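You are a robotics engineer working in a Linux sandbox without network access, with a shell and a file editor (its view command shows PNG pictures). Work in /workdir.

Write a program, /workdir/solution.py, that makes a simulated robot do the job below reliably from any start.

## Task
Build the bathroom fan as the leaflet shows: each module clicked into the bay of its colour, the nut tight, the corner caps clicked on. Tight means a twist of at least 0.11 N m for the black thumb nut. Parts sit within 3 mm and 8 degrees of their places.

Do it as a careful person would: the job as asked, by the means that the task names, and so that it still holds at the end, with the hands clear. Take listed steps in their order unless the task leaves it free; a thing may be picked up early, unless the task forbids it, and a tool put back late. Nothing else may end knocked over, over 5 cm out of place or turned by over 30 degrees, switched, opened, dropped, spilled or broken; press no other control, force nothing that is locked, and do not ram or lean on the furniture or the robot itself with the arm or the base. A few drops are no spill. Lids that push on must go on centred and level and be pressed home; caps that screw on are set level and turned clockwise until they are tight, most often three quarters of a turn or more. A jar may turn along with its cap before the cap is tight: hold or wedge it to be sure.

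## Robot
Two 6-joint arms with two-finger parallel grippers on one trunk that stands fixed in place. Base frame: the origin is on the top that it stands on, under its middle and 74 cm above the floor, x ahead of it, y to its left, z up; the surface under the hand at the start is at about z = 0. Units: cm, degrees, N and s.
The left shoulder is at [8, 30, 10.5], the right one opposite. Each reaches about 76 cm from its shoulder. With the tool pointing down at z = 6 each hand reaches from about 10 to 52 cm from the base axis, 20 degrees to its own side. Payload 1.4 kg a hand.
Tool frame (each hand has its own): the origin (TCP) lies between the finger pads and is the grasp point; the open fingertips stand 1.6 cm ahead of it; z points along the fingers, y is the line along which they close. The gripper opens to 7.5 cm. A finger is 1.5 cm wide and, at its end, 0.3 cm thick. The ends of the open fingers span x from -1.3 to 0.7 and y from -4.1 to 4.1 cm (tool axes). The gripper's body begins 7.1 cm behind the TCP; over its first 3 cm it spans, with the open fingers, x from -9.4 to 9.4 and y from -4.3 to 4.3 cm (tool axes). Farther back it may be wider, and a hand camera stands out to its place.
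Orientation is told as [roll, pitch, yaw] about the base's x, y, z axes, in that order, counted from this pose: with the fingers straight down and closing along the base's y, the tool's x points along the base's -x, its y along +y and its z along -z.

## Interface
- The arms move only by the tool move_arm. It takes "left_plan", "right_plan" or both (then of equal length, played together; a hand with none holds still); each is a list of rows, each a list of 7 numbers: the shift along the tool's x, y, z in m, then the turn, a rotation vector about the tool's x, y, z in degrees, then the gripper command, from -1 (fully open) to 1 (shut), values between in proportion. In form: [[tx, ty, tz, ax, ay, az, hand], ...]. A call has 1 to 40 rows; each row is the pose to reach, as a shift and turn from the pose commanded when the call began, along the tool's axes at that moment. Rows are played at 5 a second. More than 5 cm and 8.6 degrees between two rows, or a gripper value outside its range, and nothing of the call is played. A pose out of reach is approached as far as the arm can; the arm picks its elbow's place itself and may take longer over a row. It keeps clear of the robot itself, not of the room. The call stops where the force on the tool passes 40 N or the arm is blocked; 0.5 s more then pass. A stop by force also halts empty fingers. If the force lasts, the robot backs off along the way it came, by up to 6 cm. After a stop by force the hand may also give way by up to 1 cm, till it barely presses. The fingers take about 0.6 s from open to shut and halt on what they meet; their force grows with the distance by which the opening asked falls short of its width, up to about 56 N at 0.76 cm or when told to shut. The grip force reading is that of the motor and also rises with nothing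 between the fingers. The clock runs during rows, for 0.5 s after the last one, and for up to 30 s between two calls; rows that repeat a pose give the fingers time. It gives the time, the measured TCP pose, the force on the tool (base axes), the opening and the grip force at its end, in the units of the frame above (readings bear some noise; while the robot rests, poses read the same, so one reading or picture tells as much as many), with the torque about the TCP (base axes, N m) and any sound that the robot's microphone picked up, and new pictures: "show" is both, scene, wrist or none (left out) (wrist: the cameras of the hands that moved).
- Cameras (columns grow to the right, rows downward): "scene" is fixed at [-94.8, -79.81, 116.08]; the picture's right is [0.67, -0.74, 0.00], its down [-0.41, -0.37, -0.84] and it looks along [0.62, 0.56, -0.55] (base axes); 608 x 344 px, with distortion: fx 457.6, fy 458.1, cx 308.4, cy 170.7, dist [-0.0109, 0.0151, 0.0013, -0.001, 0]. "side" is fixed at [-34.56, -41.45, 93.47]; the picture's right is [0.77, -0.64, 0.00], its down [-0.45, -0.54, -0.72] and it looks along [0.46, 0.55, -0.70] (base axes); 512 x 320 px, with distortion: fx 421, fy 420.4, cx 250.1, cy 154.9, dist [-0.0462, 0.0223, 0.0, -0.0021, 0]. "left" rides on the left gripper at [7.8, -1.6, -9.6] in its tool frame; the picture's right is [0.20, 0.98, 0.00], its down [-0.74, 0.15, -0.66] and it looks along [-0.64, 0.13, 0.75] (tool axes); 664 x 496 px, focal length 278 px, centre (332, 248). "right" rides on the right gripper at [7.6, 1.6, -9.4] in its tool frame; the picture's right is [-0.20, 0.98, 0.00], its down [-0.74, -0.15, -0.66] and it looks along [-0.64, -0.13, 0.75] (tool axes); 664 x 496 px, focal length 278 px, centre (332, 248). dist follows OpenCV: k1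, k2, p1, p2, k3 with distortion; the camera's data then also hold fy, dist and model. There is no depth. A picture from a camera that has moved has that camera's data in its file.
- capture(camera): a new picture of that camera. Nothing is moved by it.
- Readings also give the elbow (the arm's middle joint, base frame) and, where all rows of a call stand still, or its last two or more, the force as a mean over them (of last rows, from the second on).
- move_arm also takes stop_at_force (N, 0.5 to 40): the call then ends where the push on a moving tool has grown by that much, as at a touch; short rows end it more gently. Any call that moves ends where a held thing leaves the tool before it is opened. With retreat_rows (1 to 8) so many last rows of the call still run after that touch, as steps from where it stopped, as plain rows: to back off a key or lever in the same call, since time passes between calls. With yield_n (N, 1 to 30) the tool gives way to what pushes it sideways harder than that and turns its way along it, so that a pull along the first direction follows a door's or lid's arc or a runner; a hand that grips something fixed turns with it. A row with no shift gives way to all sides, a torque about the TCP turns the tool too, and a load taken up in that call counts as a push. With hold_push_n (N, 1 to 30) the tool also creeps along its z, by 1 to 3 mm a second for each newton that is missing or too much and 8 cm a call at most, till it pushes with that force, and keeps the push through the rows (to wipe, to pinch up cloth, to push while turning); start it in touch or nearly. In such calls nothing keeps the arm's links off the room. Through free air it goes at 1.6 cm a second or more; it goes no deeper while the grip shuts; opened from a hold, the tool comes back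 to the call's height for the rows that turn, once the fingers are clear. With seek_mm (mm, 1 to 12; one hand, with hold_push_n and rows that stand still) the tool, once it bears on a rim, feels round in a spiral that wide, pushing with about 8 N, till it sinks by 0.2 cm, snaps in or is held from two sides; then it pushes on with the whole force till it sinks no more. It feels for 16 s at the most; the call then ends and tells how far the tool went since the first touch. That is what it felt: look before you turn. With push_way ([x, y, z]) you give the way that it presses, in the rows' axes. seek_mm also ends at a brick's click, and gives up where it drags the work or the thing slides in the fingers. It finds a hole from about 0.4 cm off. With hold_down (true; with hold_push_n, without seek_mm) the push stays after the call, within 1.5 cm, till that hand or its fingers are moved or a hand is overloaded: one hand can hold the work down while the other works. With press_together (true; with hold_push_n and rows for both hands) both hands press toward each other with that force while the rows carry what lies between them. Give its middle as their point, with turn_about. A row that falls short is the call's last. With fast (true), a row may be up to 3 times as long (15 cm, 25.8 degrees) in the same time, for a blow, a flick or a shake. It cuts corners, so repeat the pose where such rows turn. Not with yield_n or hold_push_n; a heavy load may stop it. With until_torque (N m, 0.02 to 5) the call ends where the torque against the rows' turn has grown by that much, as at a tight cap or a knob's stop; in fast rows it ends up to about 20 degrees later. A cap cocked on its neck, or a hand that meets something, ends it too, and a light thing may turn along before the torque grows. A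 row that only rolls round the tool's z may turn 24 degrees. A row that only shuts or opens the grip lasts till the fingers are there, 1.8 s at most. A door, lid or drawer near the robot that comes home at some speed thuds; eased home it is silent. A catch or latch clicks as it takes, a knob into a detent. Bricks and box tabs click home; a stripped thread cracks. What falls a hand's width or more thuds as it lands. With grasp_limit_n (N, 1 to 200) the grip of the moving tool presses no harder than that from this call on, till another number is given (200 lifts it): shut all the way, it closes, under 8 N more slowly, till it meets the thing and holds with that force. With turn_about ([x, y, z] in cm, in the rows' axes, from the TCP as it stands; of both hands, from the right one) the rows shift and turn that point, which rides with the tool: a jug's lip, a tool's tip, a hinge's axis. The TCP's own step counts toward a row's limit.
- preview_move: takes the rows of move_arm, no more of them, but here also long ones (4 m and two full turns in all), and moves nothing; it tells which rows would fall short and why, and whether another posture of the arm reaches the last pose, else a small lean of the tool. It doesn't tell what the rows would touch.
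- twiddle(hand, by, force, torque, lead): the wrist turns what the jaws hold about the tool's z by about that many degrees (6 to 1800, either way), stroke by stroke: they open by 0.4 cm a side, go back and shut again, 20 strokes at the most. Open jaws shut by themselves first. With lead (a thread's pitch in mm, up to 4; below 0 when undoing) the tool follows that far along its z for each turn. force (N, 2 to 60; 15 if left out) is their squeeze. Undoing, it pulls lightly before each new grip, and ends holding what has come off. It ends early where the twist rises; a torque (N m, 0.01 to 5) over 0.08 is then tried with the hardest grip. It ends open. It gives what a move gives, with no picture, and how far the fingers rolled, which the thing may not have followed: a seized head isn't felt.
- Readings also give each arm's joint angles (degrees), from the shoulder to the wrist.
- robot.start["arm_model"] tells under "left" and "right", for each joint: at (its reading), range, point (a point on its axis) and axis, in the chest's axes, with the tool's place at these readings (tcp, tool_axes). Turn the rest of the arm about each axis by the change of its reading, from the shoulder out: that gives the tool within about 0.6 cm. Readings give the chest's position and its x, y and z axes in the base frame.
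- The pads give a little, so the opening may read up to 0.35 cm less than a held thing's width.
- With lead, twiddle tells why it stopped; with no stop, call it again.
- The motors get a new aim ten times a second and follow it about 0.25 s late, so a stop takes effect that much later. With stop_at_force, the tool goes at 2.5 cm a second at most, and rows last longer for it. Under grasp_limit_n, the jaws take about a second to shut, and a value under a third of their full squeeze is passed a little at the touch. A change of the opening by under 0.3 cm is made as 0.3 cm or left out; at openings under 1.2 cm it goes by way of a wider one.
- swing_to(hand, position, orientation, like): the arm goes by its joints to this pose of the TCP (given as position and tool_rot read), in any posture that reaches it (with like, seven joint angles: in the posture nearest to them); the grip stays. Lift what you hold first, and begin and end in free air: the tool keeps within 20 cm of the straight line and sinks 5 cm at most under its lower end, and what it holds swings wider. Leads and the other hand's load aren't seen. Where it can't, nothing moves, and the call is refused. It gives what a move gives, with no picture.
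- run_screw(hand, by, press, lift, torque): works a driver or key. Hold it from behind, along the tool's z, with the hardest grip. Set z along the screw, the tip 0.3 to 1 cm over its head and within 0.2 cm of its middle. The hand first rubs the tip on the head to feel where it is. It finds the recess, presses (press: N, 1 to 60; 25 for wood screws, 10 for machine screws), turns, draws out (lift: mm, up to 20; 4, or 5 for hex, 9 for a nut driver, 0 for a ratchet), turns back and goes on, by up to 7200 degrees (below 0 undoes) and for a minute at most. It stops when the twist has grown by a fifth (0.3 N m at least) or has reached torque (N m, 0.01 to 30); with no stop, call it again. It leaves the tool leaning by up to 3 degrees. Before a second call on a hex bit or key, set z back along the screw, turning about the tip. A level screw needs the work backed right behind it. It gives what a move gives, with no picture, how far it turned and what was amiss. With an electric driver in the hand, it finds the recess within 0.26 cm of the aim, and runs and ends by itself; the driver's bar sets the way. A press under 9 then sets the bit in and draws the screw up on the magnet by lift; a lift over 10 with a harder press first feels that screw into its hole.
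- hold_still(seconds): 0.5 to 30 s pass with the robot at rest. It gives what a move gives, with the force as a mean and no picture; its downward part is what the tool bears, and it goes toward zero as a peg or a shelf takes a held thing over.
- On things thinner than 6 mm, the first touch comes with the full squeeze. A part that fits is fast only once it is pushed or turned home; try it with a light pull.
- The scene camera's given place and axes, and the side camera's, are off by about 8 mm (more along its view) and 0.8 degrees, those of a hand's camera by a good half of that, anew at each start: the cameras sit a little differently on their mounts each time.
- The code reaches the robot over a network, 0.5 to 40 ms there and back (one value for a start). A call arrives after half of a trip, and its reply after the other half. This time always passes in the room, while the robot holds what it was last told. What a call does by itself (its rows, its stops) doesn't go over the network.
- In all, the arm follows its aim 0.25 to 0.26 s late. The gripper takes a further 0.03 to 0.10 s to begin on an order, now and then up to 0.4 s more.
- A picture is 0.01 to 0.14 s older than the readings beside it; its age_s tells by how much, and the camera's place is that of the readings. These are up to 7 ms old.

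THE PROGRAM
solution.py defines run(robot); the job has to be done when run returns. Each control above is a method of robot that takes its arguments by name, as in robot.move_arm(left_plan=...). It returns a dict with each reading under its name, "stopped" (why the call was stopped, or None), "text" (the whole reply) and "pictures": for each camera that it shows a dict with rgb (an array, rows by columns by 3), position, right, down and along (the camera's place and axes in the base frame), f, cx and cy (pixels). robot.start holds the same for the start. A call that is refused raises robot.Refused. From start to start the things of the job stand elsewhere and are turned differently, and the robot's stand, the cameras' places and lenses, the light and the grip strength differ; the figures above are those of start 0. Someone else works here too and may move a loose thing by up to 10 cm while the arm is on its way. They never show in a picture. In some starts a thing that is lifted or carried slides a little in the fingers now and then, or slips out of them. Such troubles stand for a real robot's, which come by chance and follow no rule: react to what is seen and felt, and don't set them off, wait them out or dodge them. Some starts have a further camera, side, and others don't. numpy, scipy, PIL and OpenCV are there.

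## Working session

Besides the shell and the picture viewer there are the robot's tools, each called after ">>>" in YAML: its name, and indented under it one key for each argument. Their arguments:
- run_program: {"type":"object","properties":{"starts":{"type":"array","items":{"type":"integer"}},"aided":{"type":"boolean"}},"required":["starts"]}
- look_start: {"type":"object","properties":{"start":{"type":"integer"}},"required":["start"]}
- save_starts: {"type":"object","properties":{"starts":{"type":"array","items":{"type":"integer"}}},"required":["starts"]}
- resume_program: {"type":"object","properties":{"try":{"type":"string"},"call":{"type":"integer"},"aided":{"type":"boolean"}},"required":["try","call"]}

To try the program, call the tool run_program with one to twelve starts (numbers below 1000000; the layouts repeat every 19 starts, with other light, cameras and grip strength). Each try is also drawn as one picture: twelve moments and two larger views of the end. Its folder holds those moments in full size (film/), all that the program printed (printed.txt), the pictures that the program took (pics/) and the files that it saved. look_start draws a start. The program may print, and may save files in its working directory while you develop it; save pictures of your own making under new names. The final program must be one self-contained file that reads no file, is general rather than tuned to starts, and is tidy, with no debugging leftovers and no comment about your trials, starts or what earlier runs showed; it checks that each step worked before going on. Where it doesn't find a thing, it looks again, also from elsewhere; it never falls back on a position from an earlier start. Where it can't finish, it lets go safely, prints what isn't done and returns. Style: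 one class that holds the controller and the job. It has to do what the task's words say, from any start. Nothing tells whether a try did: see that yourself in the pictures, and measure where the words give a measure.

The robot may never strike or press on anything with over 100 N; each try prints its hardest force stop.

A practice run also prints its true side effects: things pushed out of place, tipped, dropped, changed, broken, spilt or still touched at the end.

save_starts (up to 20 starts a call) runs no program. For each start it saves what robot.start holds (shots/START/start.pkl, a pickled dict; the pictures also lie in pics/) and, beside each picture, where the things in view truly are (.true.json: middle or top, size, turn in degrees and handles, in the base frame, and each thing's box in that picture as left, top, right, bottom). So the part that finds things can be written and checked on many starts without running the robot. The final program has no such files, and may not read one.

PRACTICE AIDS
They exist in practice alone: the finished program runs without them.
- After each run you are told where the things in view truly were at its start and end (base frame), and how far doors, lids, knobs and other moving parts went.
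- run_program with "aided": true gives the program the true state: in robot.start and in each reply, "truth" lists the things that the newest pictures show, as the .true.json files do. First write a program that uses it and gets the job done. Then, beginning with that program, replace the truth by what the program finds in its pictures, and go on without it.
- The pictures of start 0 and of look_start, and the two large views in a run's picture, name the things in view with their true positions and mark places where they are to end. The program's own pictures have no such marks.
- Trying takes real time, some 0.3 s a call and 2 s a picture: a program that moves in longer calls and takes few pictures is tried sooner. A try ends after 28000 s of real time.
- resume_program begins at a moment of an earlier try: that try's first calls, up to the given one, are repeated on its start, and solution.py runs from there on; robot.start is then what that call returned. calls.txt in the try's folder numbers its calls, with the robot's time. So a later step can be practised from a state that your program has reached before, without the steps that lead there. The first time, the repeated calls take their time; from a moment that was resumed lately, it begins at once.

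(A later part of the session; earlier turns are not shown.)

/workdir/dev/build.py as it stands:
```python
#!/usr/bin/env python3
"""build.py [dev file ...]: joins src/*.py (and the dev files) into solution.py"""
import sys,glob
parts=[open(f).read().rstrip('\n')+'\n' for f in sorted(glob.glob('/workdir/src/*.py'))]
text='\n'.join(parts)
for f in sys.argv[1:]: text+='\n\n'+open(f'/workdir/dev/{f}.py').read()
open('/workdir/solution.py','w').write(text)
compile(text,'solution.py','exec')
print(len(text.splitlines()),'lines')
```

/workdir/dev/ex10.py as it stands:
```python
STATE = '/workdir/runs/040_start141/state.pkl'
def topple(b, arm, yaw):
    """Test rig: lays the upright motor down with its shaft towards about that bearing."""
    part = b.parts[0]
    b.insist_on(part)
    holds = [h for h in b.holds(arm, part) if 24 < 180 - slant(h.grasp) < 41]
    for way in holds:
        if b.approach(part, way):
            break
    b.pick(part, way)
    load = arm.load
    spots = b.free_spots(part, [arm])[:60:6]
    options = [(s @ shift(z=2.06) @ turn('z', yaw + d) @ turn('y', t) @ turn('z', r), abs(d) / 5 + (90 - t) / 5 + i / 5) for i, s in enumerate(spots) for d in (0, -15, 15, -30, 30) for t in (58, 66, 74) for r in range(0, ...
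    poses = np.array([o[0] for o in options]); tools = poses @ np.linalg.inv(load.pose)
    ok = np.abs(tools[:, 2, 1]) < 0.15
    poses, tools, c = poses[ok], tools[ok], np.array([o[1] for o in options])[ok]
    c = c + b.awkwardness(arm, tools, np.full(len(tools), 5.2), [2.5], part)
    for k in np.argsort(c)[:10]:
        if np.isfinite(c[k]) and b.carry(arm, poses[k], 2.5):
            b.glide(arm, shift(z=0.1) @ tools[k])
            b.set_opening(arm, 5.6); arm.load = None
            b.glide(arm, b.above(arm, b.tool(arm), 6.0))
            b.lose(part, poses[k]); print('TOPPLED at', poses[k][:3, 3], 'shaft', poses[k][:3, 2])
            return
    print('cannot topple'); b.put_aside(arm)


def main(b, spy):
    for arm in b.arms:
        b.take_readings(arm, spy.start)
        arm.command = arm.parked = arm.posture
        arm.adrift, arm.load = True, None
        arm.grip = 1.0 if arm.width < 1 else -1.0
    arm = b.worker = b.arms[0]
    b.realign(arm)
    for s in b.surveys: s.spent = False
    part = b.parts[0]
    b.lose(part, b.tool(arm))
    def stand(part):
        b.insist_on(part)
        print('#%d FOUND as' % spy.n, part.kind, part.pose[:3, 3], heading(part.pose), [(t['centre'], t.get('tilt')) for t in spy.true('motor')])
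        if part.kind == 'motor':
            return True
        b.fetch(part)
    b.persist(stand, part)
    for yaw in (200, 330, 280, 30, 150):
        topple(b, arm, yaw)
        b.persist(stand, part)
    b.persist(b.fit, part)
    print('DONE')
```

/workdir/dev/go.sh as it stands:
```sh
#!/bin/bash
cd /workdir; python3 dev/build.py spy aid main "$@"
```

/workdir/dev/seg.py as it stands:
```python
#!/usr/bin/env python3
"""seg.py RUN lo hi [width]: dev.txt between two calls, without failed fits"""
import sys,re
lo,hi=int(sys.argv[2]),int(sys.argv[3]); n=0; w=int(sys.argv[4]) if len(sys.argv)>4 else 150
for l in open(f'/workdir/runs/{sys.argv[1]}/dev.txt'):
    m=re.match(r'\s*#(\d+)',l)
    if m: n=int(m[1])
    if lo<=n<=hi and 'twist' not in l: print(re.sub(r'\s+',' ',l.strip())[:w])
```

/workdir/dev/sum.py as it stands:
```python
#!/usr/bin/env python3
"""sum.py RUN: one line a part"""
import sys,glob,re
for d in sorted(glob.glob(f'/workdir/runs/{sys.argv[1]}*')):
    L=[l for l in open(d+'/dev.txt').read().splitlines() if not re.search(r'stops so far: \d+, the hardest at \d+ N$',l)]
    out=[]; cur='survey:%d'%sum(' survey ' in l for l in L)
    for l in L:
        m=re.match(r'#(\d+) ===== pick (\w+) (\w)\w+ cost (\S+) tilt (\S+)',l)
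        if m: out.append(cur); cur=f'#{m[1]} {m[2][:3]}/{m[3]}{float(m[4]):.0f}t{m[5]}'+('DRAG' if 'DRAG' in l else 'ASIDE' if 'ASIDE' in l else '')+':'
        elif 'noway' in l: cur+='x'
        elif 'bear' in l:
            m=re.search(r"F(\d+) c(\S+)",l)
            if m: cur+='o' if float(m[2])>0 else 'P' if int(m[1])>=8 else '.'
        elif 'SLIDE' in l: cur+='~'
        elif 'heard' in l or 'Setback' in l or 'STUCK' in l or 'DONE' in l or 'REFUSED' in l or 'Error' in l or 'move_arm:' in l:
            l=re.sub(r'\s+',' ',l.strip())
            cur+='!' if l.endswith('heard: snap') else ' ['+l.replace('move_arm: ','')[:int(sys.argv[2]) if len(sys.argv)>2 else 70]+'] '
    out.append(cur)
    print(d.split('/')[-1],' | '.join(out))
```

>>> run_program:
  starts: [150]

```text
start 150: the program ran to its end; ended at 1279 s after 666 calls; force stops 0; side effects: none; picture: runs/044_start150/film.png
truly, at the start (base frame, cm): fan motor middle [13.7, 46.5, 3.6], turned -21.0 degrees; grey impeller middle [20.7, 66.9, 1.2], turned 53.0 degrees; fan grille middle [27.0, 48.5, 1.9], turned -89.0 degrees; green timer module middle [19.7, -12.7, 0.9], turned -13.0 degrees; orange terminal block middle [15.5, 4.8, 0.9], turned 5.0 degrees; black capacitor middle [11.6, 23.3, 0.9], turned 16.0 degrees; blue damp sensor middle [41.7, 24.6, 0.9], turned 9.0 degrees; black thumb nut middle [25.1, -12.7, 0.7], turned 14.0 degrees; grey corner cap middle [31.2, -10.6, 0.7], turned -51.0 degrees; grey corner cap middle [41.6, 34.5, 0.7], turned -1.0 degrees; grey corner cap middle [42.2, 20.5, 0.7], turned -157.0 degrees; grey corner cap middle [24.7, 5.5, 0.7], turned -63.0 degrees; fan carton middle [52.0, -27.0, 8.5], turned -99.0 degrees; fan housing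 middle [26.5, 25.0, 5.9], turned -90.0 degrees; leaflet middle [58.8, 29.6, 13.3], turned -100.0 degrees
truly, at the end (base frame, cm): fan motor middle [26.5, 25.0, 5.4], turned -92.0 degrees; grey impeller middle [26.4, 25.0, 6.7], turned -41.0 degrees; fan grille middle [26.4, 24.9, 9.5], turned 180.0 degrees; green timer module middle [32.6, 25.0, 8.3], turned -90.0 degrees; blue damp sensor middle [26.5, 18.8, 8.3], turned -90.0 degrees; grey corner cap middle [33.1, 31.6, 10.5], turned 9.0 degrees; grey corner cap middle [33.1, 18.4, 10.5], turned -31.0 degrees; grey corner cap middle [19.9, 18.4, 10.5], turned -97.0 degrees; fan carton middle [52.0, -27.0, 8.5], turned -99.0 degrees; fan housing middle [26.5, 25.0, 5.9], turned -90.0 degrees
DONE t=1279
```

```bash
cd /workdir; python3 dev/sum.py 044 60 | cut -c1-500; python3 dev/seg.py 044_start150 50 110 150 | grep -v " off " | head -30; grep -c "" runs/044_start150/calls.txt
```

```text
044_start150 survey:15 | #35 mot/l3t10: [Setback: the motor part isn't held as it should be]  | #46 mot/l4t10:.o.P | #65 imp/l0t0:.o...P | #87 nut/l1t0:..oP | #417 blu/l4t0:...PP!Pxxx | #446 bla/l16t16DRAG: | #464 bla/l3t10:..o.P!P | #491 ora/l1t0:...P!P | #514 gre/l1t0: [Setback: no clear way leads to the housing] . | #534 gre/l1t0:...PPPP! | #560 gri/l1t0:..P | #582 cap/l4t5:.o..!P | #604 cap/l7t0:...!P | #625 cap/l5t5:..!P | #644 cap/l4t10:..!P [DONE t=1279] 
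#59 bear motor h1.35 F2 c0.0 -> Fz 5 at [ 0. -0.14 1.61] None
#60 bear motor h1.50 F3 c0.2 -> Fz -2 at [-0.04 -0.17 0.75] None
#61 bear motor h0.05 F3 c0.0 -> Fz 4 at [ 0.01 -0.14 -0. ] None
#62 bear motor h0.00 F8 c0.0 -> Fz 7 at [-0.04 -0.07 -0.02] None
#65 ===== pick impeller left cost 0.1 tilt 0 w 4.8 t=154 [20.86 67.13] -> [26.65 24.95 5.5 ]
#79 bear impeller h3.15 F2 c0.0 -> Fz 0 at [ 0.04 -0.02 2.96] None
#80 bear impeller h3.30 F3 c0.2 -> Fz -1 at [ 0.01 -0.12 2.85] None
#81 bear impeller h2.15 F3 c0.0 -> Fz -1 at [0. 0.02 1.68] None
#82 bear impeller h0.98 F3 c0.0 -> Fz 0 at [0.01 0.03 0.6 ] None
#83 bear impeller h0.00 F3 c0.0 -> Fz 2 at [ 0.01 -0.02 -0.12] None
#84 bear impeller h0.00 F8 c0.0 -> Fz 7 at [-0.05 0.04 -0.13] None
#87 ===== pick nut left cost 1.0 tilt 0 w 3.8 t=207 [ 25.03 -13.03] -> [26.65 24.95 8.5 ]
#101 bear nut h0.15 F2 c0.0 -> Fz 4 at [-0.01 -0.04 0.37] None
#102 rim correction [ 0.05 -0.01 -0.08]
#105 bear nut h0.15 F2 c0.0 -> Fz 7 at [-0.11 -0.12 0.46] None
#106 bear nut h0.30 F3 c0.4 -> Fz 2 at [0.02 0.01 0.02] None
#107 bear nut h0.00 F8 c0.0 -> Fz 7 at [ 0. 0. -0.03] None
666
```

```bash
cd /workdir/dev; python3 - <<'EOF'
s=open('ex10.py').read()
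s=s.replace('040_start141','043_start150').replace("for yaw in (200, 330, 280, 30, 150):","for yaw in ():").replace("part = b.parts[0]\n    b.lose","part = b.parts[0]\n    part.moves = 0\n    b.lose")
open('ex11.py','w').write(s)
EOF
python3 build.py spy aid ex11 resume
```

```text
2172 lines
```

>>> resume_program:
  try: "043_start150"
  call: 54
  aided: true

```text
start 150: the program ran to its end; ended at 265 s after 62 calls; force stops 0; side effects: none; picture: runs/045_start150/film.png
truly, at the start (base frame, cm): fan motor middle [13.7, 46.5, 3.6], turned -21.0 degrees; grey impeller middle [20.7, 66.9, 1.2], turned 53.0 degrees; fan grille middle [27.0, 48.5, 1.9], turned -89.0 degrees; green timer module middle [19.7, -12.7, 0.9], turned -13.0 degrees; orange terminal block middle [15.5, 4.8, 0.9], turned 5.0 degrees; black capacitor middle [11.6, 23.3, 0.9], turned 16.0 degrees; blue damp sensor middle [41.7, 24.6, 0.9], turned 9.0 degrees; black thumb nut middle [25.1, -12.7, 0.7], turned 14.0 degrees; grey corner cap middle [31.2, -10.6, 0.7], turned -51.0 degrees; grey corner cap middle [41.6, 34.5, 0.7], turned -1.0 degrees; grey corner cap middle [42.2, 20.5, 0.7], turned -157.0 degrees; grey corner cap middle [24.7, 5.5, 0.7], turned -63.0 degrees; fan carton middle [52.0, -27.0, 8.5], turned -99.0 degrees; fan housing middle [26.5, 25.0, 5.9], turned -90.0 degrees; leaflet middle [58.8, 29.6, 13.3], turned -100.0 degrees
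truly, at the end (base frame, cm): fan motor middle [26.4, 25.0, 5.4], turned 92.0 degrees; fan grille middle [27.0, 48.5, 1.9], turned -89.0 degrees; green timer module middle [19.7, -12.7, 0.9], turned -13.0 degrees; orange terminal block middle [15.5, 4.8, 0.9], turned 5.0 degrees; black capacitor middle [11.6, 23.3, 0.9], turned 16.0 degrees; blue damp sensor middle [41.7, 24.6, 0.9], turned 9.0 degrees; black thumb nut middle [25.1, -12.7, 0.7], turned 14.0 degrees; grey corner cap middle [31.2, -10.6, 0.7], turned -51.0 degrees; grey corner cap middle [41.6, 34.5, 0.7], turned -1.0 degrees; grey corner cap middle [42.2, 20.5, 0.7], turned -157.0 degrees; grey corner cap middle [24.7, 5.5, 0.7], turned -63.0 degrees; fan housing middle [26.5, 25.0, 5.9], turned -90.0 degrees; leaflet middle [58.8, 29.6, 13.3], turned -100.0 degrees; fan carton middle [52.0, -27.0, 8.5], turned -99.0 degrees
DONE
```

```bash
cd /workdir; grep -v " q0\.[0-5]\| off " runs/045_start150/dev.txt | cut -c1-170 | tail -40
```

```text
#4 survey left [ 62. -29. 112.  82. -10. -75.] cam [ 1. 46. 26.] miss ['motor']
   FOUND toppled motor q0.76 err [0.11 0.95] z 0.00 yaw err -89.9
#4 FOUND as toppled motor [13.43 38.05  0.  ] -97.80288098381493 [([13.2, 37.2, 2.1], 90)]
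#4 ===== pick toppled motor left cost 65.5 tilt 20 w 5.7 t=143 [13.43 38.05] -> ASIDE
#18   bear toppled motor h-0.10 F4 c0.0 -> Fz 7 at [-0.62 -0.08  0.05] ('true h -3.0', -29.0, 91)
#24 survey left [ 69. -20. 116.  77.  10.  29.] cam [15. 37. 22.] miss ['motor']
   FOUND toppled motor q0.80 err [0.36 1.09] z -0.02 yaw err -91.0
#24 FOUND as toppled motor [ 5.04 55.48 -0.02] -120.84356311868788 [([4.6, 54.5, 2.1], 90)]
#24 ===== pick toppled motor left cost 27.2 tilt 40 w 5.7 t=182 [ 5.04 55.48] -> ASIDE
#36   bear toppled motor h-0.10 F4 c0.0 -> Fz 6 at [ 0.06 -0.02  0.14] ('true h -2.1', -142.0, 12)
#42 survey left [ 98. -22. 108.  81.  -1. -23.] cam [ 1. 37. 26.] miss ['motor']
   FOUND motor q0.85 err [-0.1   0.05] z 0.03 yaw err -1.5
#42 FOUND as motor [ 5.57 57.05  0.03] 36.63129270407466 [([5.6, 57.1, 3.6], 0)]
#42 ===== pick motor left cost 2.8 tilt 10 w 5.7 t=218 [ 5.57 57.05] -> [26.65 24.95  1.8 ]
#56   bear motor h1.35 F2 c0.0 -> Fz 5 at [ 0.02 -0.09  1.68] ('true h 1.6', 93.0, 2)
#57   bear motor h1.50 F3 c0.2 -> Fz -2 at [-0.01 -0.1   0.79] ('true h 0.7', 92.0, 1)
#58   bear motor h0.09 F3 c0.0 -> Fz 6 at [ 0.07 -0.06  0.09] ('true h 0.0', 92.0, 1)
#59   bear motor h0.00 F8 c0.0 -> Fz 9 at [-0.   -0.04  0.07] ('true h 0.0', 92.0, 1)
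DONE
```

```bash
cd /workdir; dev/go.sh job
```

```text
2123 lines
```

>>> run_program:
  starts: [158,159,160,161,162,163,164,165,166,167,168,169]

```text
start 158: the program ran to its end; ended at 1152 s after 609 calls; force stops 0; side effects: none; picture: runs/046_start158/film.png
truly, at the start (base frame, cm): fan motor middle [47.3, 57.0, 3.6], turned 3.0 degrees; grey impeller middle [13.0, 69.6, 1.2], turned 15.0 degrees; fan grille middle [31.4, 45.9, 1.9], turned -108.0 degrees; green timer module middle [27.2, 4.3, 0.9], turned 170.0 degrees; orange terminal block middle [40.2, -2.4, 0.9], turned -52.0 degrees; black capacitor middle [18.6, 2.9, 0.9], turned 69.0 degrees; blue damp sensor middle [28.9, -10.1, 0.9], turned -138.0 degrees; black thumb nut middle [23.0, 8.9, 0.7], turned -37.0 degrees; grey corner cap middle [33.5, 4.6, 0.7], turned 16.0 degrees; grey corner cap middle [40.1, 12.6, 0.7], turned -71.0 degrees; grey corner cap middle [33.3, -3.7, 0.7], turned -104.0 degrees; grey corner cap middle [13.8, 7.8, 0.7], turned -6.0 degrees; fan carton middle [52.0, -27.0, 8.5], turned -99.0 degrees; fan housing middle [26.5, 25.0, 5.9], turned -90.0 degrees; leaflet middle [57.2, 15.4, 13.3], turned -90.0 degrees
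truly, at the end (base frame, cm): grey impeller middle [26.5, 25.0, 6.7], turned -79.0 degrees; fan grille middle [26.5, 24.9, 9.5], turned -180.0 degrees; green timer module middle [32.7, 24.9, 8.3], turned 90.0 degrees; black capacitor middle [26.5, 31.1, 8.3], turned 90.0 degrees; grey corner cap middle [19.9, 18.3, 10.5], turned 16.0 degrees; grey corner cap middle [33.1, 18.3, 10.5], turned 19.0 degrees; grey corner cap middle [33.1, 31.5, 10.5], turned 84.0 degrees; fan carton middle [52.0, -27.0, 8.5], turned -99.0 degrees; fan housing middle [26.5, 24.9, 5.9], turned -90.0 degrees
DONE t=1152

start 159: the program ran to its end; ended at 1181 s after 619 calls; force stops 0; side effects: none; picture: runs/046_start159/film.png
truly, at the start (base frame, cm): fan motor middle [35.2, 63.9, 3.6], turned -55.0 degrees; grey impeller middle [14.5, 46.1, 1.2], turned -47.0 degrees; fan grille middle [36.1, 49.4, 1.9], turned -84.0 degrees; green timer module middle [37.9, 1.4, 0.9], turned 71.0 degrees; orange terminal block middle [43.2, 32.0, 0.9], turned -102.0 degrees; black capacitor middle [20.8, 4.0, 0.9], turned -171.0 degrees; blue damp sensor middle [24.0, 10.1, 0.9], turned -104.0 degrees; black thumb nut middle [28.4, 3.2, 0.7], turned 28.0 degrees; grey corner cap middle [38.7, -4.2, 0.7], turned 158.0 degrees; grey corner cap middle [34.7, 37.5, 0.7], turned 168.0 degrees; grey corner cap middle [34.0, -1.2, 0.7], turned 93.0 degrees; grey corner cap middle [25.2, -5.8, 0.7], turned 129.0 degrees; fan carton middle [52.0, -27.0, 8.5], turned -99.0 degrees; fan housing middle [26.5, 25.0, 5.9], turned -90.0 degrees; leaflet middle [57.3, 36.7, 13.3], turned -87.0 degrees
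truly, at the end (base frame, cm): fan motor middle [26.5, 25.0, 5.4], turned -92.0 degrees; grey impeller middle [26.5, 25.0, 6.7], turned -138.0 degrees; fan grille middle [26.5, 25.0, 9.5], turned 180.0 degrees; green timer module middle [32.6, 25.0, 8.3], turned 89.0 degrees; orange terminal block middle [20.3, 25.0, 8.3], turned -89.0 degrees; black capacitor middle [26.5, 31.1, 8.3], turned -90.0 degrees; blue damp sensor middle [26.5, 18.8, 8.3], turned -90.0 degrees; black thumb nut middle [26.5, 25.0, 8.6], turned 27.0 degrees; grey corner cap middle [33.1, 18.4, 10.5], turned 128.0 degrees; grey corner cap middle [19.9, 18.4, 10.5], turned 18.0 degrees; grey corner cap middle [19.9, 31.6, 10.5], turned 153.0 degrees; grey corner cap middle [33.1, 31.6, 10.5], turned -141.0 degrees; fan carton middle [52.0, -27.0, 8.5], turned -99.0 degrees; fan housing middle [26.5, 25.0, 5.9], turned -90.0 degrees
DONE t=1181

start 160: the program ran to its end; ended at 1234 s after 626 calls; force stops 0; side effects: none; picture: runs/046_start160/film.png
truly, at the start (base frame, cm): fan motor middle [15.5, 53.2, 3.6], turned 58.0 degrees; grey impeller middle [22.5, 66.1, 1.2], turned -78.0 degrees; fan grille middle [33.5, 46.5, 1.9], turned -90.0 degrees; green timer module middle [42.2, 30.1, 0.9], turned 152.0 degrees; orange terminal block middle [42.7, 16.1, 0.9], turned -64.0 degrees; black capacitor middle [25.3, 8.0, 0.9], turned 14.0 degrees; blue damp sensor middle [35.0, 9.6, 0.9], turned 173.0 degrees; black thumb nut middle [42.0, 10.0, 0.7], turned -92.0 degrees; grey corner cap middle [40.8, -1.5, 0.7], turned -143.0 degrees; grey corner cap middle [45.2, -1.3, 0.7], turned 90.0 degrees; grey corner cap middle [2.4, 13.4, 0.7], turned -78.0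 degrees; grey corner cap middle [28.0, -4.1, 0.7], turned 32.0 degrees; fan carton middle [52.0, -27.0, 8.5], turned -99.0 degrees; fan housing middle [26.5, 25.0, 5.9], turned -90.0 degrees; leaflet middle [56.5, 24.6, 13.3], turned -92.0 degrees
truly, at the end (base frame, cm): grey impeller middle [26.6, 25.0, 6.7], turned -174.0 degrees; fan grille middle [26.6, 25.0, 9.5], turned 180.0 degrees; green timer module middle [32.7, 25.0, 8.3], turned 90.0 degrees; grey corner cap middle [33.1, 18.4, 10.5], turned -144.0 degrees; grey corner cap middle [33.1, 31.6, 10.5], turned 150.0 degrees; grey corner cap middle [19.9, 18.4, 10.5], turned 61.0 degrees; fan carton middle [52.0, -27.0, 8.5], turned -99.0 degrees; fan housing middle [26.5, 25.0, 5.9], turned -90.0 degrees
DONE t=1234

start 161: the program ran to its end; ended at 1227 s after 632 calls; force stops 0; side effects: none; picture: runs/046_start161/film.png
truly, at the start (base frame, cm): fan motor middle [53.2, -36.2, 3.6], turned 152.0 degrees; grey impeller middle [55.3, -62.8, 1.2], turned 67.0 degrees; fan grille middle [33.2, -52.5, 1.9], turned -43.0 degrees; green timer module middle [20.8, -13.2, 0.9], turned 178.0 degrees; orange terminal block middle [39.0, -17.7, 0.9], turned 36.0 degrees; black capacitor middle [33.0, -16.5, 0.9], turned -42.0 degrees; blue damp sensor middle [12.4, -20.8, 0.9], turned 22.0 degrees; black thumb nut middle [12.4, -34.4, 0.7], turned -91.0 degrees; grey corner cap middle [26.3, -14.8, 0.7], turned -145.0 degrees; grey corner cap middle [14.8, -15.0, 0.7], turned 142.0 degrees; grey corner cap middle [24.4, -9.1, 0.7], turned -22.0 degrees; grey corner cap middle [29.5, -6.7, 0.7], turned 128.0 degrees; leaflet middle [1.3, -53.2, 13.3], turned 134.0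 degrees; fan housing middle [27.2, -29.3, 5.9], turned 135.0 degrees
truly, at the end (base frame, cm): fan motor middle [27.3, -29.4, 5.4], turned 133.0 degrees; grey impeller middle [27.4, -29.4, 6.7], turned 137.0 degrees; fan grille middle [27.3, -29.3, 9.5], turned -45.0 degrees; green timer module middle [22.9, -33.7, 8.3], turned 136.0 degrees; orange terminal block middle [31.6, -25.0, 8.3], turned -45.0 degrees; black capacitor middle [31.6, -33.7, 8.3], turned -45.0 degrees; grey corner cap middle [27.2, -38.7, 10.5], turned 170.0 degrees; grey corner cap middle [17.9, -29.3, 10.5], turned 96.0 degrees; grey corner cap middle [36.6, -29.4, 10.5], turned -68.0 degrees; grey corner cap middle [27.3, -20.0, 10.5], turned 112.0 degrees; leaflet middle [1.3, -53.2, 13.3], turned 134.0 degrees; fan housing middle [27.3, -29.4, 5.9], turned 135.0 degrees
DONE t=1227

start 162: the program ran to its end; ended at 1270 s after 641 calls; force stops 0; side effects: none; picture: runs/046_start162/film.png
truly, at the start (base frame, cm): fan motor middle [40.5, 26.4, 3.6], turned 70.0 degrees; grey impeller middle [12.8, 59.6, 1.2], turned 46.0 degrees; fan grille middle [32.7, 46.1, 1.9], turned -119.0 degrees; green timer module middle [39.3, 16.7, 0.9], turned 51.0 degrees; orange terminal block middle [38.3, -0.9, 0.9], turned 36.0 degrees; black capacitor middle [29.2, 9.8, 0.9], turned -111.0 degrees; blue damp sensor middle [20.2, 5.6, 0.9], turned -122.0 degrees; black thumb nut middle [35.7, 11.6, 0.7], turned -165.0 degrees; grey corner cap middle [11.0, 4.5, 0.7], turned 154.0 degrees; grey corner cap middle [19.9, -14.5, 0.7], turned 101.0 degrees; grey corner cap middle [43.5, -10.2, 0.7], turned 68.0 degrees; grey corner cap middle [48.1, 6.0, 0.7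], turned 162.0 degrees; fan carton middle [52.0, -27.0, 8.5], turned -99.0 degrees; fan housing middle [26.5, 25.0, 5.9], turned -90.0 degrees; leaflet middle [62.0, 34.1, 13.3], turned -88.0 degrees
truly, at the end (base frame, cm): fan motor middle [26.5, 25.0, 5.4], turned -92.0 degrees; grey impeller middle [26.4, 25.0, 6.7], turned -44.0 degrees; fan grille middle [26.5, 24.9, 9.5], turned 180.0 degrees; green timer module middle [32.6, 25.0, 8.3], turned -90.0 degrees; orange terminal block middle [20.3, 25.0, 8.3], turned 90.0 degrees; black capacitor middle [26.5, 31.1, 8.3], turned -89.0 degrees; blue damp sensor middle [26.5, 18.8, 8.3], turned -89.0 degrees; grey corner cap middle [33.1, 31.6, 10.5], turned -109.0 degrees; grey corner cap middle [19.9, 18.4, 10.5], turned 158.0 degrees; grey corner cap middle [33.1, 18.4, 10.5], turned 163.0 degrees; fan carton middle [52.0, -27.0, 8.5], turned -99.0 degrees; fan housing middle [26.5, 25.0, 5.9], turned -90.0 degrees
DONE t=1270

start 163: the program ran to its end; ended at 1316 s after 661 calls; force stops 0; side effects: none; picture: runs/046_start163/film.png
truly, at the start (base frame, cm): fan motor middle [44.3, 19.3, 3.6], turned 59.0 degrees; grey impeller middle [51.2, 16.6, 1.2], turned -158.0 degrees; fan grille middle [58.8, -4.8, 1.9], turned -170.0 degrees; green timer module middle [37.4, 16.4, 0.9], turned -43.0 degrees; black capacitor middle [30.8, -10.1, 0.9], turned 7.0 degrees; blue damp sensor middle [1.9, 9.3, 0.9], turned 100.0 degrees; black thumb nut middle [23.6, 21.2, 0.7], turned 52.0 degrees; grey corner cap middle [41.4, -11.0, 0.7], turned 165.0 degrees; grey corner cap middle [16.9, -17.2, 0.7], turned 131.0 degrees; grey corner cap middle [15.8, 19.8, 0.7], turned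 139.0 degrees; fan housing middle [35.0, 3.5, 5.9], turned -180.0 degrees
truly, at the end (base frame, cm): fan motor middle [34.9, 3.5, 5.4], turned -2.0 degrees; grey impeller middle [35.0, 3.4, 6.7], turned 111.0 degrees; fan grille middle [35.0, 3.5, 9.5], turned -180.0 degrees; green timer module middle [35.0, -2.6, 8.3], turned 0.0 degrees; black capacitor middle [41.1, 3.5, 8.3], turned 2.0 degrees; grey corner cap middle [28.4, -3.1, 10.5], turned 163.0 degrees; grey corner cap middle [41.6, -3.1, 10.5], turned 163.0 degrees; grey corner cap middle [28.3, 10.1, 10.5], turned 95.0 degrees; grey corner cap middle [41.5, 10.1, 10.5], turned 19.0 degrees; fan housing middle [34.9, 3.5, 5.9], turned -180.0 degrees
DONE t=1316

start 164: the program ran to its end; ended at 1313 s after 639 calls; force stops 0; side effects: none; picture: runs/046_start164/film.png
truly, at the start (base frame, cm): fan motor middle [2.7, 43.3, 3.6], turned 60.0 degrees; grey impeller middle [21.3, 65.5, 1.2], turned -146.0 degrees; fan grille middle [33.5, 47.1, 1.9], turned -91.0 degrees; green timer module middle [27.9, 3.3, 0.9], turned -4.0 degrees; orange terminal block middle [29.6, -2.6, 0.9], turned -132.0 degrees; black capacitor middle [40.7, 28.9, 0.9], turned 172.0 degrees; blue damp sensor middle [28.9, 7.8, 0.9], turned -152.0 degrees; black thumb nut middle [40.3, 22.5, 0.7], turned 67.0 degrees; grey corner cap middle [36.6, 11.5, 0.7], turned 163.0 degrees; grey corner cap middle [39.3, 4.9, 0.7], turned -27.0 degrees; grey corner cap middle [21.1, -3.3, 0.7], turned 113.0 degrees; grey corner cap middle [35.7, -2.0, 0.7], turned 62.0 degrees; fan carton middle [52.2, -26.7, 8.5], turned -99.0 degrees; fan housing middle [26.5, 25.0, 5.9], turned -90.0 degrees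; leaflet middle [57.4, 26.8, 13.3], turned -85.0 degrees
truly, at the end (base frame, cm): fan motor middle [26.5, 25.0, 5.4], turned -92.0 degrees; grey impeller middle [26.6, 25.0, 6.7], turned 124.0 degrees; fan grille middle [26.5, 25.1, 9.5], turned 180.0 degrees; green timer module middle [32.6, 25.1, 8.3], turned -91.0 degrees; orange terminal block middle [20.3, 25.1, 8.3], turned -91.0 degrees; blue damp sensor middle [26.5, 18.9, 8.3], turned -90.0 degrees; grey corner cap middle [19.9, 18.5, 10.5], turned -106.0 degrees; grey corner cap middle [33.1, 18.5, 10.5], turned 4.0 degrees; grey corner cap middle [33.1, 31.7, 10.5], turned 143.0 degrees; fan housing middle [26.5, 25.1, 5.9], turned -90.0 degrees; fan carton middle [52.2, -26.7, 8.5], turned -99.0 degrees
DONE t=1313

start 165: the program ran to its end; ended at 1201 s after 632 calls; force stops 0; side effects: none; picture: runs/046_start165/film.png
truly, at the start (base frame, cm): fan motor middle [17.6, 46.6, 3.6], turned 41.0 degrees; grey impeller middle [30.9, 64.9, 1.2], turned 89.0 degrees; fan grille middle [34.6, 47.9, 1.9], turned 81.0 degrees; green timer module middle [17.4, -9.5, 0.9], turned 92.0 degrees; orange terminal block middle [23.4, 10.9, 0.9], turned 4.0 degrees; black capacitor middle [40.2, 23.4, 0.9], turned 162.0 degrees; blue damp sensor middle [35.9, 7.5, 0.9], turned -141.0 degrees; black thumb nut middle [7.3, 13.7, 0.7], turned -77.0 degrees; grey corner cap middle [28.9, 10.9, 0.7], turned 83.0 degrees; grey corner cap middle [39.0, -16.4, 0.7], turned 92.0 degrees; grey corner cap middle [11.7, -2.9, 0.7], turned 74.0 degrees; grey corner cap middle [21.6, 5.9, 0.7], turned 178.0 degrees; fan carton middle [52.1, -26.9, 8.5], turned -99.0 degrees; fan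 housing middle [26.5, 25.0, 5.9], turned -90.0 degrees; leaflet middle [61.8, 12.9, 13.3], turned -90.0 degrees
truly, at the end (base frame, cm): fan motor middle [26.4, 25.0, 5.4], turned -92.0 degrees; grey impeller middle [26.4, 25.0, 6.7], turned -41.0 degrees; fan grille middle [26.5, 24.9, 9.5], turned 0.0 degrees; green timer module middle [32.6, 25.0, 8.3], turned 90.0 degrees; grey corner cap middle [33.0, 31.6, 10.5], turned 112.0 degrees; grey corner cap middle [19.8, 18.4, 10.5], turned -178.0 degrees; grey corner cap middle [33.0, 18.4, 10.5], turned 135.0 degrees; fan carton middle [52.1, -26.9, 8.5], turned -99.0 degrees; fan housing middle [26.4, 25.0, 5.9], turned -90.0 degrees
DONE t=1201

start 166: the program ran to its end; ended at 1232 s after 624 calls; force stops 0; side effects: none; picture: runs/046_start166/film.png
truly, at the start (base frame, cm): fan motor middle [21.6, 63.4, 3.6], turned 178.0 degrees; grey impeller middle [13.0, 53.6, 1.2], turned 34.0 degrees; fan grille middle [36.7, 49.9, 1.9], turned 93.0 degrees; green timer module middle [45.3, 19.7, 0.9], turned -141.0 degrees; orange terminal block middle [31.0, 11.7, 0.9], turned 110.0 degrees; black capacitor middle [25.6, 4.0, 0.9], turned -108.0 degrees; blue damp sensor middle [23.4, -2.5, 0.9], turned 18.0 degrees; black thumb nut middle [43.7, 7.7, 0.7], turned 65.0 degrees; grey corner cap middle [13.9, 19.0, 0.7], turned -51.0 degrees; grey corner cap middle [31.6, -0.1, 0.7], turned 129.0 degrees; grey corner cap middle [38.6, 6.5, 0.7], turned -16.0 degrees; grey corner cap middle [41.4, 26.8, 0.7], turned -154.0 degrees; fan carton middle [52.0, -27.0, 8.5], turned -99.0 degrees; fan housing middle [26.5, 25.0, 5.9], turned -90.0 degrees; leaflet middle [60.9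, 25.0, 13.3], turned -90.0 degrees
truly, at the end (base frame, cm): fan motor middle [26.5, 25.0, 5.4], turned 88.0 degrees; grey impeller middle [26.5, 25.1, 6.7], turned -59.0 degrees; fan grille middle [26.6, 24.9, 9.5], turned 90.0 degrees; green timer module middle [32.7, 24.9, 8.3], turned 88.0 degrees; black capacitor middle [26.6, 31.1, 8.3], turned -91.0 degrees; blue damp sensor middle [26.5, 18.8, 8.3], turned 89.0 degrees; grey corner cap middle [33.1, 18.3, 10.5], turned -52.0 degrees; grey corner cap middle [33.2, 31.5, 10.5], turned 13.0 degrees; grey corner cap middle [19.9, 18.4, 10.5], turned -95.0 degrees; fan carton middle [52.0, -27.0, 8.5], turned -99.0 degrees; fan housing middle [26.5, 25.0, 5.9], turned -90.0 degrees
DONE t=1232

start 167: the program ran to its end; ended at 1361 s after 675 calls; force stops 0; side effects: none; picture: runs/046_start167/film.png
truly, at the start (base frame, cm): fan motor middle [16.0, 47.2, 3.6], turned 169.0 degrees; grey impeller middle [24.6, 67.5, 1.2], turned 178.0 degrees; fan grille middle [33.9, 47.7, 1.9], turned -64.0 degrees; green timer module middle [29.6, -4.4, 0.9], turned -41.0 degrees; orange terminal block middle [45.1, -6.4, 0.9], turned -93.0 degrees; black capacitor middle [9.4, 18.0, 0.9], turned -149.0 degrees; blue damp sensor middle [32.7, 10.5, 0.9], turned -165.0 degrees; black thumb nut middle [22.9, -2.2, 0.7], turned -72.0 degrees; grey corner cap middle [15.9, 24.5, 0.7], turned 177.0 degrees; grey corner cap middle [31.5, 6.4, 0.7], turned -10.0 degrees; grey corner cap middle [24.2, 11.1, 0.7], turned 27.0 degrees; grey corner cap middle [22.6, 1.9, 0.7], turned -155.0 degrees; fan carton middle [52.0, -26.9, 8.5], turned -99.0 degrees; fan housing middle [26.5, 25.0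, 5.9], turned -90.0 degrees; leaflet middle [58.8, 23.3, 13.3], turned -93.0 degrees
truly, at the end (base frame, cm): fan motor middle [26.6, 25.0, 5.4], turned 88.0 degrees; grey impeller middle [26.6, 24.9, 6.7], turned 85.0 degrees; fan grille middle [26.6, 25.1, 9.5], turned -90.0 degrees; green timer module middle [32.7, 25.0, 8.3], turned -91.0 degrees; orange terminal block middle [20.4, 25.0, 8.3], turned -90.0 degrees; black capacitor middle [26.5, 31.2, 8.3], turned -90.0 degrees; grey corner cap middle [33.1, 31.6, 10.5], turned 26.0 degrees; grey corner cap middle [19.9, 18.4, 10.5], turned 19.0 degrees; grey corner cap middle [19.9, 31.6, 10.5], turned 58.0 degrees; grey corner cap middle [33.1, 18.4, 10.5], turned 172.0 degrees; fan carton middle [52.0, -26.9, 8.5], turned -99.0 degrees; fan housing middle [26.5, 25.0, 5.9], turned -90.0 degrees
DONE t=1362

start 168: the program ran to its end; ended at 1015 s after 544 calls; force stops 0; side effects: none; picture: runs/046_start168/film.png
truly, at the start (base frame, cm): fan motor middle [43.4, 24.6, 3.6], turned -70.0 degrees; grey impeller middle [19.7, 51.3, 1.2], turned 151.0 degrees; fan grille middle [40.8, 46.6, 1.9], turned 90.0 degrees; green timer module middle [47.3, 10.3, 0.9], turned 117.0 degrees; orange terminal block middle [18.7, 1.1, 0.9], turned 176.0 degrees; blue damp sensor middle [28.4, 6.5, 0.9], turned 129.0 degrees; black thumb nut middle [13.0, 12.6, 0.7], turned 141.0 degrees; grey corner cap middle [15.9, -10.5, 0.7], turned -89.0 degrees; grey corner cap middle [23.0, 8.6, 0.7], turned 46.0 degrees; grey corner cap middle [39.8, 17.4, 0.7], turned 90.0 degrees; grey corner cap middle [48.0, 4.0, 0.7], turned 42.0 degrees; fan carton middle [52.0, -27.0, 8.5],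 turned -99.0 degrees; fan housing middle [26.5, 25.0, 5.9], turned -90.0 degrees; leaflet middle [62.6, 18.6, 13.3], turned -89.0 degrees
truly, at the end (base frame, cm): fan motor middle [26.4, 25.0, 5.4], turned -92.0 degrees; grey impeller middle [26.4, 24.9, 6.7], turned 93.0 degrees; fan grille middle [40.8, 46.6, 1.9], turned 90.0 degrees; green timer module middle [32.6, 25.0, 8.3], turned 90.0 degrees; orange terminal block middle [20.3, 25.0, 8.3], turned -91.0 degrees; black capacitor middle [26.4, 31.2, 8.3], turned 90.0 degrees; blue damp sensor middle [26.4, 18.9, 8.3], turned 89.0 degrees; black thumb nut middle [26.4, 25.0, 8.6], turned 167.0 degrees; grey corner cap middle [15.9, -10.5, 0.7], turned -89.0 degrees; grey corner cap middle [23.0, 8.6, 0.7], turned 46.0 degrees; grey corner cap middle [39.8, 17.4, 0.7], turned 90.0 degrees; grey corner cap middle [48.0, 4.0, 0.7], turned 42.0 degrees; fan carton middle [53.7, -26.5, 8.5], turned -102.0 degrees; fan housing middle [26.4, 25.0, 5.9], turned -90.0 degrees
STUCK

start 169: the program ran to its end; ended at 1271 s after 601 calls; force stops 0; side effects: none; picture: runs/046_start169/film.png
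truly, at the start (base frame, cm): fan motor middle [13.7, 46.5, 3.6], turned -21.0 degrees; grey impeller middle [20.7, 66.9, 1.2], turned 53.0 degrees; fan grille middle [27.0, 48.5, 1.9], turned -89.0 degrees; green timer module middle [19.7, -12.7, 0.9], turned -13.0 degrees; orange terminal block middle [15.5, 4.8, 0.9], turned 5.0 degrees; black capacitor middle [11.6, 23.3, 0.9], turned 16.0 degrees; blue damp sensor middle [41.7, 24.6, 0.9], turned 9.0 degrees; black thumb nut middle [25.1, -12.7, 0.7], turned 14.0 degrees; grey corner cap middle [31.2, -10.6, 0.7], turned -51.0 degrees; grey corner cap middle [41.6, 34.5, 0.7], turned -1.0 degrees; grey corner cap middle [42.2, 20.5, 0.7], turned -157.0 degrees; grey corner cap middle [24.7, 5.5, 0.7], turned -63.0 degrees; fan carton middle [52.0, -27.0, 8.5], turned -99.0 degrees; fan housing middle [26.5, 25.0, 5.9], turned -90.0 degrees; leaflet middle [58.8, 29.6, 13.3], turned -100.0 degrees
truly, at the end (base frame, cm): fan motor middle [26.6, 25.1, 5.4], turned -92.0 degrees; grey impeller middle [26.5, 25.1, 6.7], turned -40.0 degrees; fan grille middle [27.0, 48.5, 1.9], turned -89.0 degrees; green timer module middle [19.7, -12.7, 0.9], turned -13.0 degrees; orange terminal block middle [15.5, 4.8, 0.9], turned 5.0 degrees; black capacitor middle [11.6, 23.3, 0.9], turned 16.0 degrees; blue damp sensor middle [26.6, 18.9, 8.3], turned -90.0 degrees; black thumb nut middle [26.6, 25.1, 8.6], turned 140.0 degrees; grey corner cap middle [31.2, -10.6, 0.7], turned -51.0 degrees; grey corner cap middle [42.2, 20.5, 0.7], turned -157.0 degrees; grey corner cap middle [24.7, 5.5, 0.7], turned -63.0 degrees; fan carton middle [52.0, -27.0, 8.5], turned -99.0 degrees; fan housing middle [26.6, 25.1,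 5.9], turned -90.0 degrees
STUCK
```

```bash
cd /workdir; python3 dev/sum.py 046 60 | sed 's/Setback: the //g; s/ part / /g; s/ | #[0-9]* [a-z]*\/[lr][0-9]*t[0-9]*:\.*o*\.*P*!*P* |/ |/g' | cut -c1-700
```

```text
046_start158 survey:16 | #43 mot/l3t10:~.o.P | #88 nut/l0t0:..P | #438 bla/l0t0:...P!P | #484 gre/l1t0:..PP!P | #526 cap/l3t0:.o.!. | #567 cap/l4t0:..!P | #586 cap/l3t0:...!P [DONE t=1152] 
046_start159 survey:11 | #53 imp/l0t0:....P | #75 nut/l0t0:..oo.oo.P | #437 bla/l0t0:...P!P | #485 gre/l2t0:...PP!P | #530 cap/l3t0:.o..!P | #577 cap/l3t0:...!P | #598 cap/l3t0:..!P [DONE t=1181] 
046_start160 survey:22 | #83 imp/l0t0:....P | #430 blu/l2t10:..o.PP!P | #477 ora/l7t0:...P!P | #525 gri/l0t0:..P | #567 cap/l3t0:..!P | #605 cap/l5t10:.o.!P [DONE t=1234] 
046_start161 survey:19 | #65 imp/r6t35:....P | #86 nut/r4t25DRAG: | #435 blu/r2t0:...PP!P | #480 ora/r1t0:..o.PP!P | #528 gri/r0t0:.o.P | #571 cap/r3t0:.o.!P | #610 cap/r3t5:.o.!P [DONE t=1227] 
046_start162 survey:12 | #65 imp/l2t0:....P | #416 blu/l0t0:..o.PP!P | #461 ora/l1t0:..ooPPPP.oo.oo.oo.ooP!P [#507 heard: pop] ! | #534 gri/l0t0:.o.P | #554 cap/l3t0:...!Px | #577 cap/l6t20: [cap has moved] x | #600 cap/l4t10:..!P | #618 cap/l4t0:.o.!P [DONE t=1270] 
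046_start163 survey:18 [#1 swing_to: heard: thud]  | #30 mot/l4t10: [motor has moved]  | #34 mot/l3t10: [motor has moved]  | #54 imp/l2t5: [#63 heard: thud | stopped in row 5 (left hand): the held thi]  [arm was stopped on its way]  | #89 nut/l1t5:..Pxxx | #467 bla/r5t25:...P!P | #517 gre/l5t25:..ooPPPP.oo.PP!P | #579 cap/l5t10:..!P | #618 cap/l6t15:..!P | #640 cap/l5t20:.!P [DONE t=1316] 
046_start164 survey:12 | #34 mot/l6t10:.oo.oo.o.P | #87 nut/l3t0:..oo.oo.oo.P | #454 bla/l3t0:..o.P!P | #505 gre/l1t0:..o.PP!P | #530 gri/l0t0: [grille isn't where it was]  | #556 cap/l4t0:.o.!P | #596 cap/l3t0:..!P | #617 cap/l3t0:..!P [DONE t=1313] 
046_start165 survey:16 | #67 imp/l1t0: [impeller has moved]  | #93 nut/l0t0:..ooP | #448 bla/l1t0:..o.P!P | #493 gre/l1t0:...PP!P | #539 cap/l4t5:.o..!P | #581 cap/l6t25: [cap isn't where it was]  | #606 cap/l4t10: [cap has moved]  | #609 cap/l3t0:...!P [DONE t=1201] 
046_start166 survey:9 | #52 imp/l2t0:....P | #75 nut/l1t0:..oo.oo.oo.P | #416 blu/l0t0:..oo.PP!P [#441 heard: pop] P!P | #472 ora/l2t5:...P!P | #521 gri/l0t0:.o.P | #561 cap/l5t0:.o.!P | #602 cap/l3t0:..!P [DONE t=1232] 
046_start167 survey:17 | #60 imp/l0t0:....P | #82 nut/l0t0:..oo.oo.oo.P | #425 blu/l1t0: [blue has moved]  | #453 bla/l16t15:..o.P!P | #476 ora/l5t20: [orange has moved]  | #479 ora/l5t20: [Setback: a pose is out of reach]  | #514 gre/l1t0: [green has moved]  | #542 gri/l0t0:..P | #563 cap/l4t5:.!.. | #605 cap/l3t0:.o.!P | #624 cap/l3t0: [cap isn't where it was]  | #634 cap/l15t35DRAG: | #653 cap/l4t5:.o!P [DONE t=1362] 
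046_start168 survey:22 | #96 imp/l0t0:....P | #443 blu/l1t0:...PP!P | #491 ora/l1t0:..oo.P!P | #517 gre/l4t5:...P!P [STUCK] 
046_start169 survey:62 | #163 imp/l0t0:....P | #525 blu/l4t0:..o.PP!Pxxx | #595 bla/l49t29DRAG: [black isn't where it was]  [Setback: a pose is out of reach]  [Setback: a pose is out of reach]  [Setback: a pose is out of reach]  [Setback: a pose is out of reach]  [Setback: a pose is out of reach]  [Setback: a pose is out of reach]  [Setback: a pose is out of reach]  [Setback: a pose is out of reach]  [Setback: a pose is out of reach]  [Setback: a pose is out of reach]  [Setback: a pose is out of reach]  [Setback: a pose is out of reach]  [Setback: a pose is out of reach]  [Setback: a pose is out of reach]  [STUCK] 
```

```bash
cd /workdir; grep -v " q0\.[0-5]\| off " runs/046_start168/dev.txt | cut -c1-170 | tail -6; grep "survey" runs/046_start168/dev.txt | cut -c1-130| tail -14; echo; grep -v " q0\.[0-5]\| off \|twist 0" runs/046_start169/dev.txt | cut -c1-170 | tail -48 | head -36; grep "survey" runs/046_start169/dev.txt | cut -c1-150| sed -n '8,62p;' | awk 'NR%3==0'
```

```text
#537   bear (press) F9 c0.0 Fz 10 [-0.05  0.06  0.1   0.22 -0.15 -0.03]
  #538 move_arm: heard: snap
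#538   bear (press) F14 c0.0 Fz 16 [-0.03  0.05 -0.02  0.22  0.15 -0.05]
Stopped: no arm can get the grille part to its place
Not done: grille, cap, cap, cap, cap
STUCK
#31 survey right [  4. -14. 125.  62. -20.  60.] cam [ 21. -40.  21.] miss ['impeller', 'black', 'grille']
#33 survey right [  5.  12. 103.  67. -23.  50.] cam [ 23. -39.  20.] miss ['impeller', 'black']
#35 survey right [ 18.  -4. 116.  73. -13.  30.] cam [ 15. -31.  18.] miss ['impeller', 'black']
#38 survey right [70. 41. 47. 78. 15. 75.] cam [21. 10. 25.] miss ['impeller', 'black']
#43 survey right [-10.   7. 103.  67.  12.  -8.] cam [ 22. -31.  18.] miss ['impeller', 'black']
#47 survey right [ 68.  38.  56.  64.  16. 106.] cam [26. 15. 28.] miss ['impeller', 'black']
#52 survey left [33. 19. 66. 79. -7. -3.] cam [29. 43. 26.] miss ['impeller', 'black']
#54 survey left [ 75.  60.  26.  72. -22. -88.] cam [11. 86. 14.] miss ['impeller', 'black']
#57 survey left [ 80. -17. 109.  82.  20.  32.] cam [12. 41. 23.] miss ['impeller', 'black']
#61 survey left [-89.  18.  68.  78. -17. -69.] cam [14. -4. 25.] miss ['impeller', 'black']
#67 survey left [ 76.  -5. 108.  60.  -4.  -0.] cam [11. 47. 20.] miss ['impeller', 'black']
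#69 survey left [ 79. -11. 120.  51.  -3. -10.] cam [ 7. 46. 16.] miss ['impeller', 'black']
#71 survey left [ 7.  7. 81. 79.  1. 25.] cam [28. 27. 27.] miss ['black']
#73 survey left [21.  5. 98. 81. 17. 21.] cam [23. 33. 22.] miss ['black']

#525 ===== pick blue left cost 3.6 tilt 0 w 3.4 t=1077 [41.72 24.61] -> [26.7  18.83  7.4 ]
#538   bear blue h0.15 F2 c0.0 -> Fz 4 at [-0.07  0.11  0.33] None
#539   rim correction [ 0.08 -0.02 -0.12]
#542   bear blue h0.15 F2 c0.0 -> Fz 6 at [0.01 0.11 0.51] None
#543   bear blue h0.30 F3 c0.2 -> Fz 3 at [-0.11 -0.08  0.16] None
#544   bear blue h0.00 F3 c0.0 -> Fz 4 at [-0.07 -0.1   0.15] None
#545   bear (press) F9 c0.0 Fz 9 [-0.03  0.02  0.11 -0.13  0.03  0.12]
#546   bear (press) F14 c0.0 Fz 15 [-0.    0.02  0.08 -0.13 -0.17  0.12]
  #547 move_arm: heard: snap
#547   bear (press) F19 c0.0 Fz 19 [ 0.03 -0.02 -0.05 -0.03  0.03  0.02]
#553 survey left [35.  3. 88. 73.  3. 39.] cam [30. 36. 25.] miss ['black']
#556 survey left [-93.  37.  34.  76.  -4. -20.] cam [ 6. -8. 25.] miss ['black']
#563 survey right [ 97. -34. 130.  63.  -2.  37.] cam [ 11. -22.  19.] miss ['black']
#565 survey right [ 57.  12. 101.  46.  13.  23.] cam [22. -9. 14.] miss ['black']
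#567 survey right [76. -2. 95. 77. 21. 28.] cam [ 12. -14.  24.] miss ['black']
#569 survey right [66. 22. 88. 67.  2. 33.] cam [21. -8. 17.] miss ['black']
#571 survey right [ 77.  13.  74.  82.   6. -19.] cam [ 5. -5. 28.] miss ['black']
#573 survey right [73. 35. 70. 81. 20.  0.] cam [11. -1. 20.] miss ['black']
#576 survey right [ 79.  12.  94.  41. -17.  84.] cam [27.  2. 25.] miss []
#579 survey right [ 52.  49.  36.  69.  23. -33.] cam [24.  9. 23.] miss []
#581 survey right [ 52.  46.  30.  73.  17. -49.] cam [23. 11. 28.] miss []
#583 survey right [ 47.  12. 100.  55.  24. -81.] cam [19.  5. 25.] miss []
#585 survey right [  74.   12.   78.   81.   -7. -108.] cam [ 8. 12. 28.] miss []
#587 survey right [  68.   46.   29.   69.  -12. -109.] cam [19. 27. 30.] miss []
#590 survey right [ 53.  45.  39.  63.  15. -84.] cam [26. 19. 29.] miss []
#590 noway black left cost 42.2 tilt 31 w 0.0 t=1236 [11.01 26.27] -> DRAG [ 1.31 -9.91  0.  ]
#594 noway black left cost 47.1 tilt 36 w 0.0 t=1246 [11.01 26.27] -> DRAG [ 1.31 -9.91  0.  ]
#594 noway black left cost 47.5 tilt 27 w 0.0 t=1246 [11.01 26.27] -> DRAG [ 1.31 -9.91  0.  ]
#595 ===== pick black left cost 49.1 tilt 29 w 0.0 t=1246 [11.01 26.27] -> DRAG [ 1.31 -9.91  0.  ]
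Setback: the black part isn't where it was
Setback: a pose is out of reach
Setback: a pose is out of reach
Setback: a pose is out of reach
Setback: a pose is out of reach
Setback: a pose is out of reach
Setback: a pose is out of reach
#31 survey left [-53.  37.  67.  62.  -6.  -1.] cam [25.  1. 14.] miss ['motor', 'black']
#45 survey right [ 30.   0. 104.  65.  23. -21.] cam [ 18. -13.  23.] miss ['black']
#55 survey left [-23.  17.  80.  81. -17. -97.] cam [43. 25. 21.] miss ['black']
#64 survey left [108. -37. 135.  60.  18.  43.] cam [ 9. 41. 14.] miss ['black']
#74 survey left [-93.  30.  50.  71.  -2. -19.] cam [ 6. -5. 24.] miss ['black']
#82 survey left [91. 14. 74. 81. 11. 21.] cam [ 9. 55. 25.] miss ['black']
#88 survey left [-46.  47.  36.  69.  -7. 108.] cam [ 35. -19.  29.] miss ['black']
#96 survey left [-95.  18.  91.  49.  -8. -50.] cam [10. -4. 15.] miss ['black']
#106 survey right [ 78.  -6. 122.  75.  19.  44.] cam [ 13. -20.  17.] miss ['black']
#112 survey right [ 45.  12. 100.  46.   8.  -8.] cam [22. -8. 15.] miss ['black']
#120 survey left [  2.  -2. 114.  38.  -1.  24.] cam [30. 24. 15.] miss ['black']
#129 survey right [-11. -12. 121.  68.  -8.   2.] cam [ 16. -32.  19.] miss ['black']
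#135 survey right [-12. -23. 124.  66.  -6.  43.] cam [ 14. -40.  21.] miss ['black']
#556 survey left [-93.  37.  34.  76.  -4. -20.] cam [ 6. -8. 25.] miss ['black']
#567 survey right [76. -2. 95. 77. 21. 28.] cam [ 12. -14.  24.] miss ['black']
#573 survey right [73. 35. 70. 81. 20.  0.] cam [11. -1. 20.] miss ['black']
#581 survey right [ 52.  46.  30.  73.  17. -49.] cam [23. 11. 28.] miss []
#587 survey right [  68.   46.   29.   69.  -12. -109.] cam [19. 27. 30.] miss []
```

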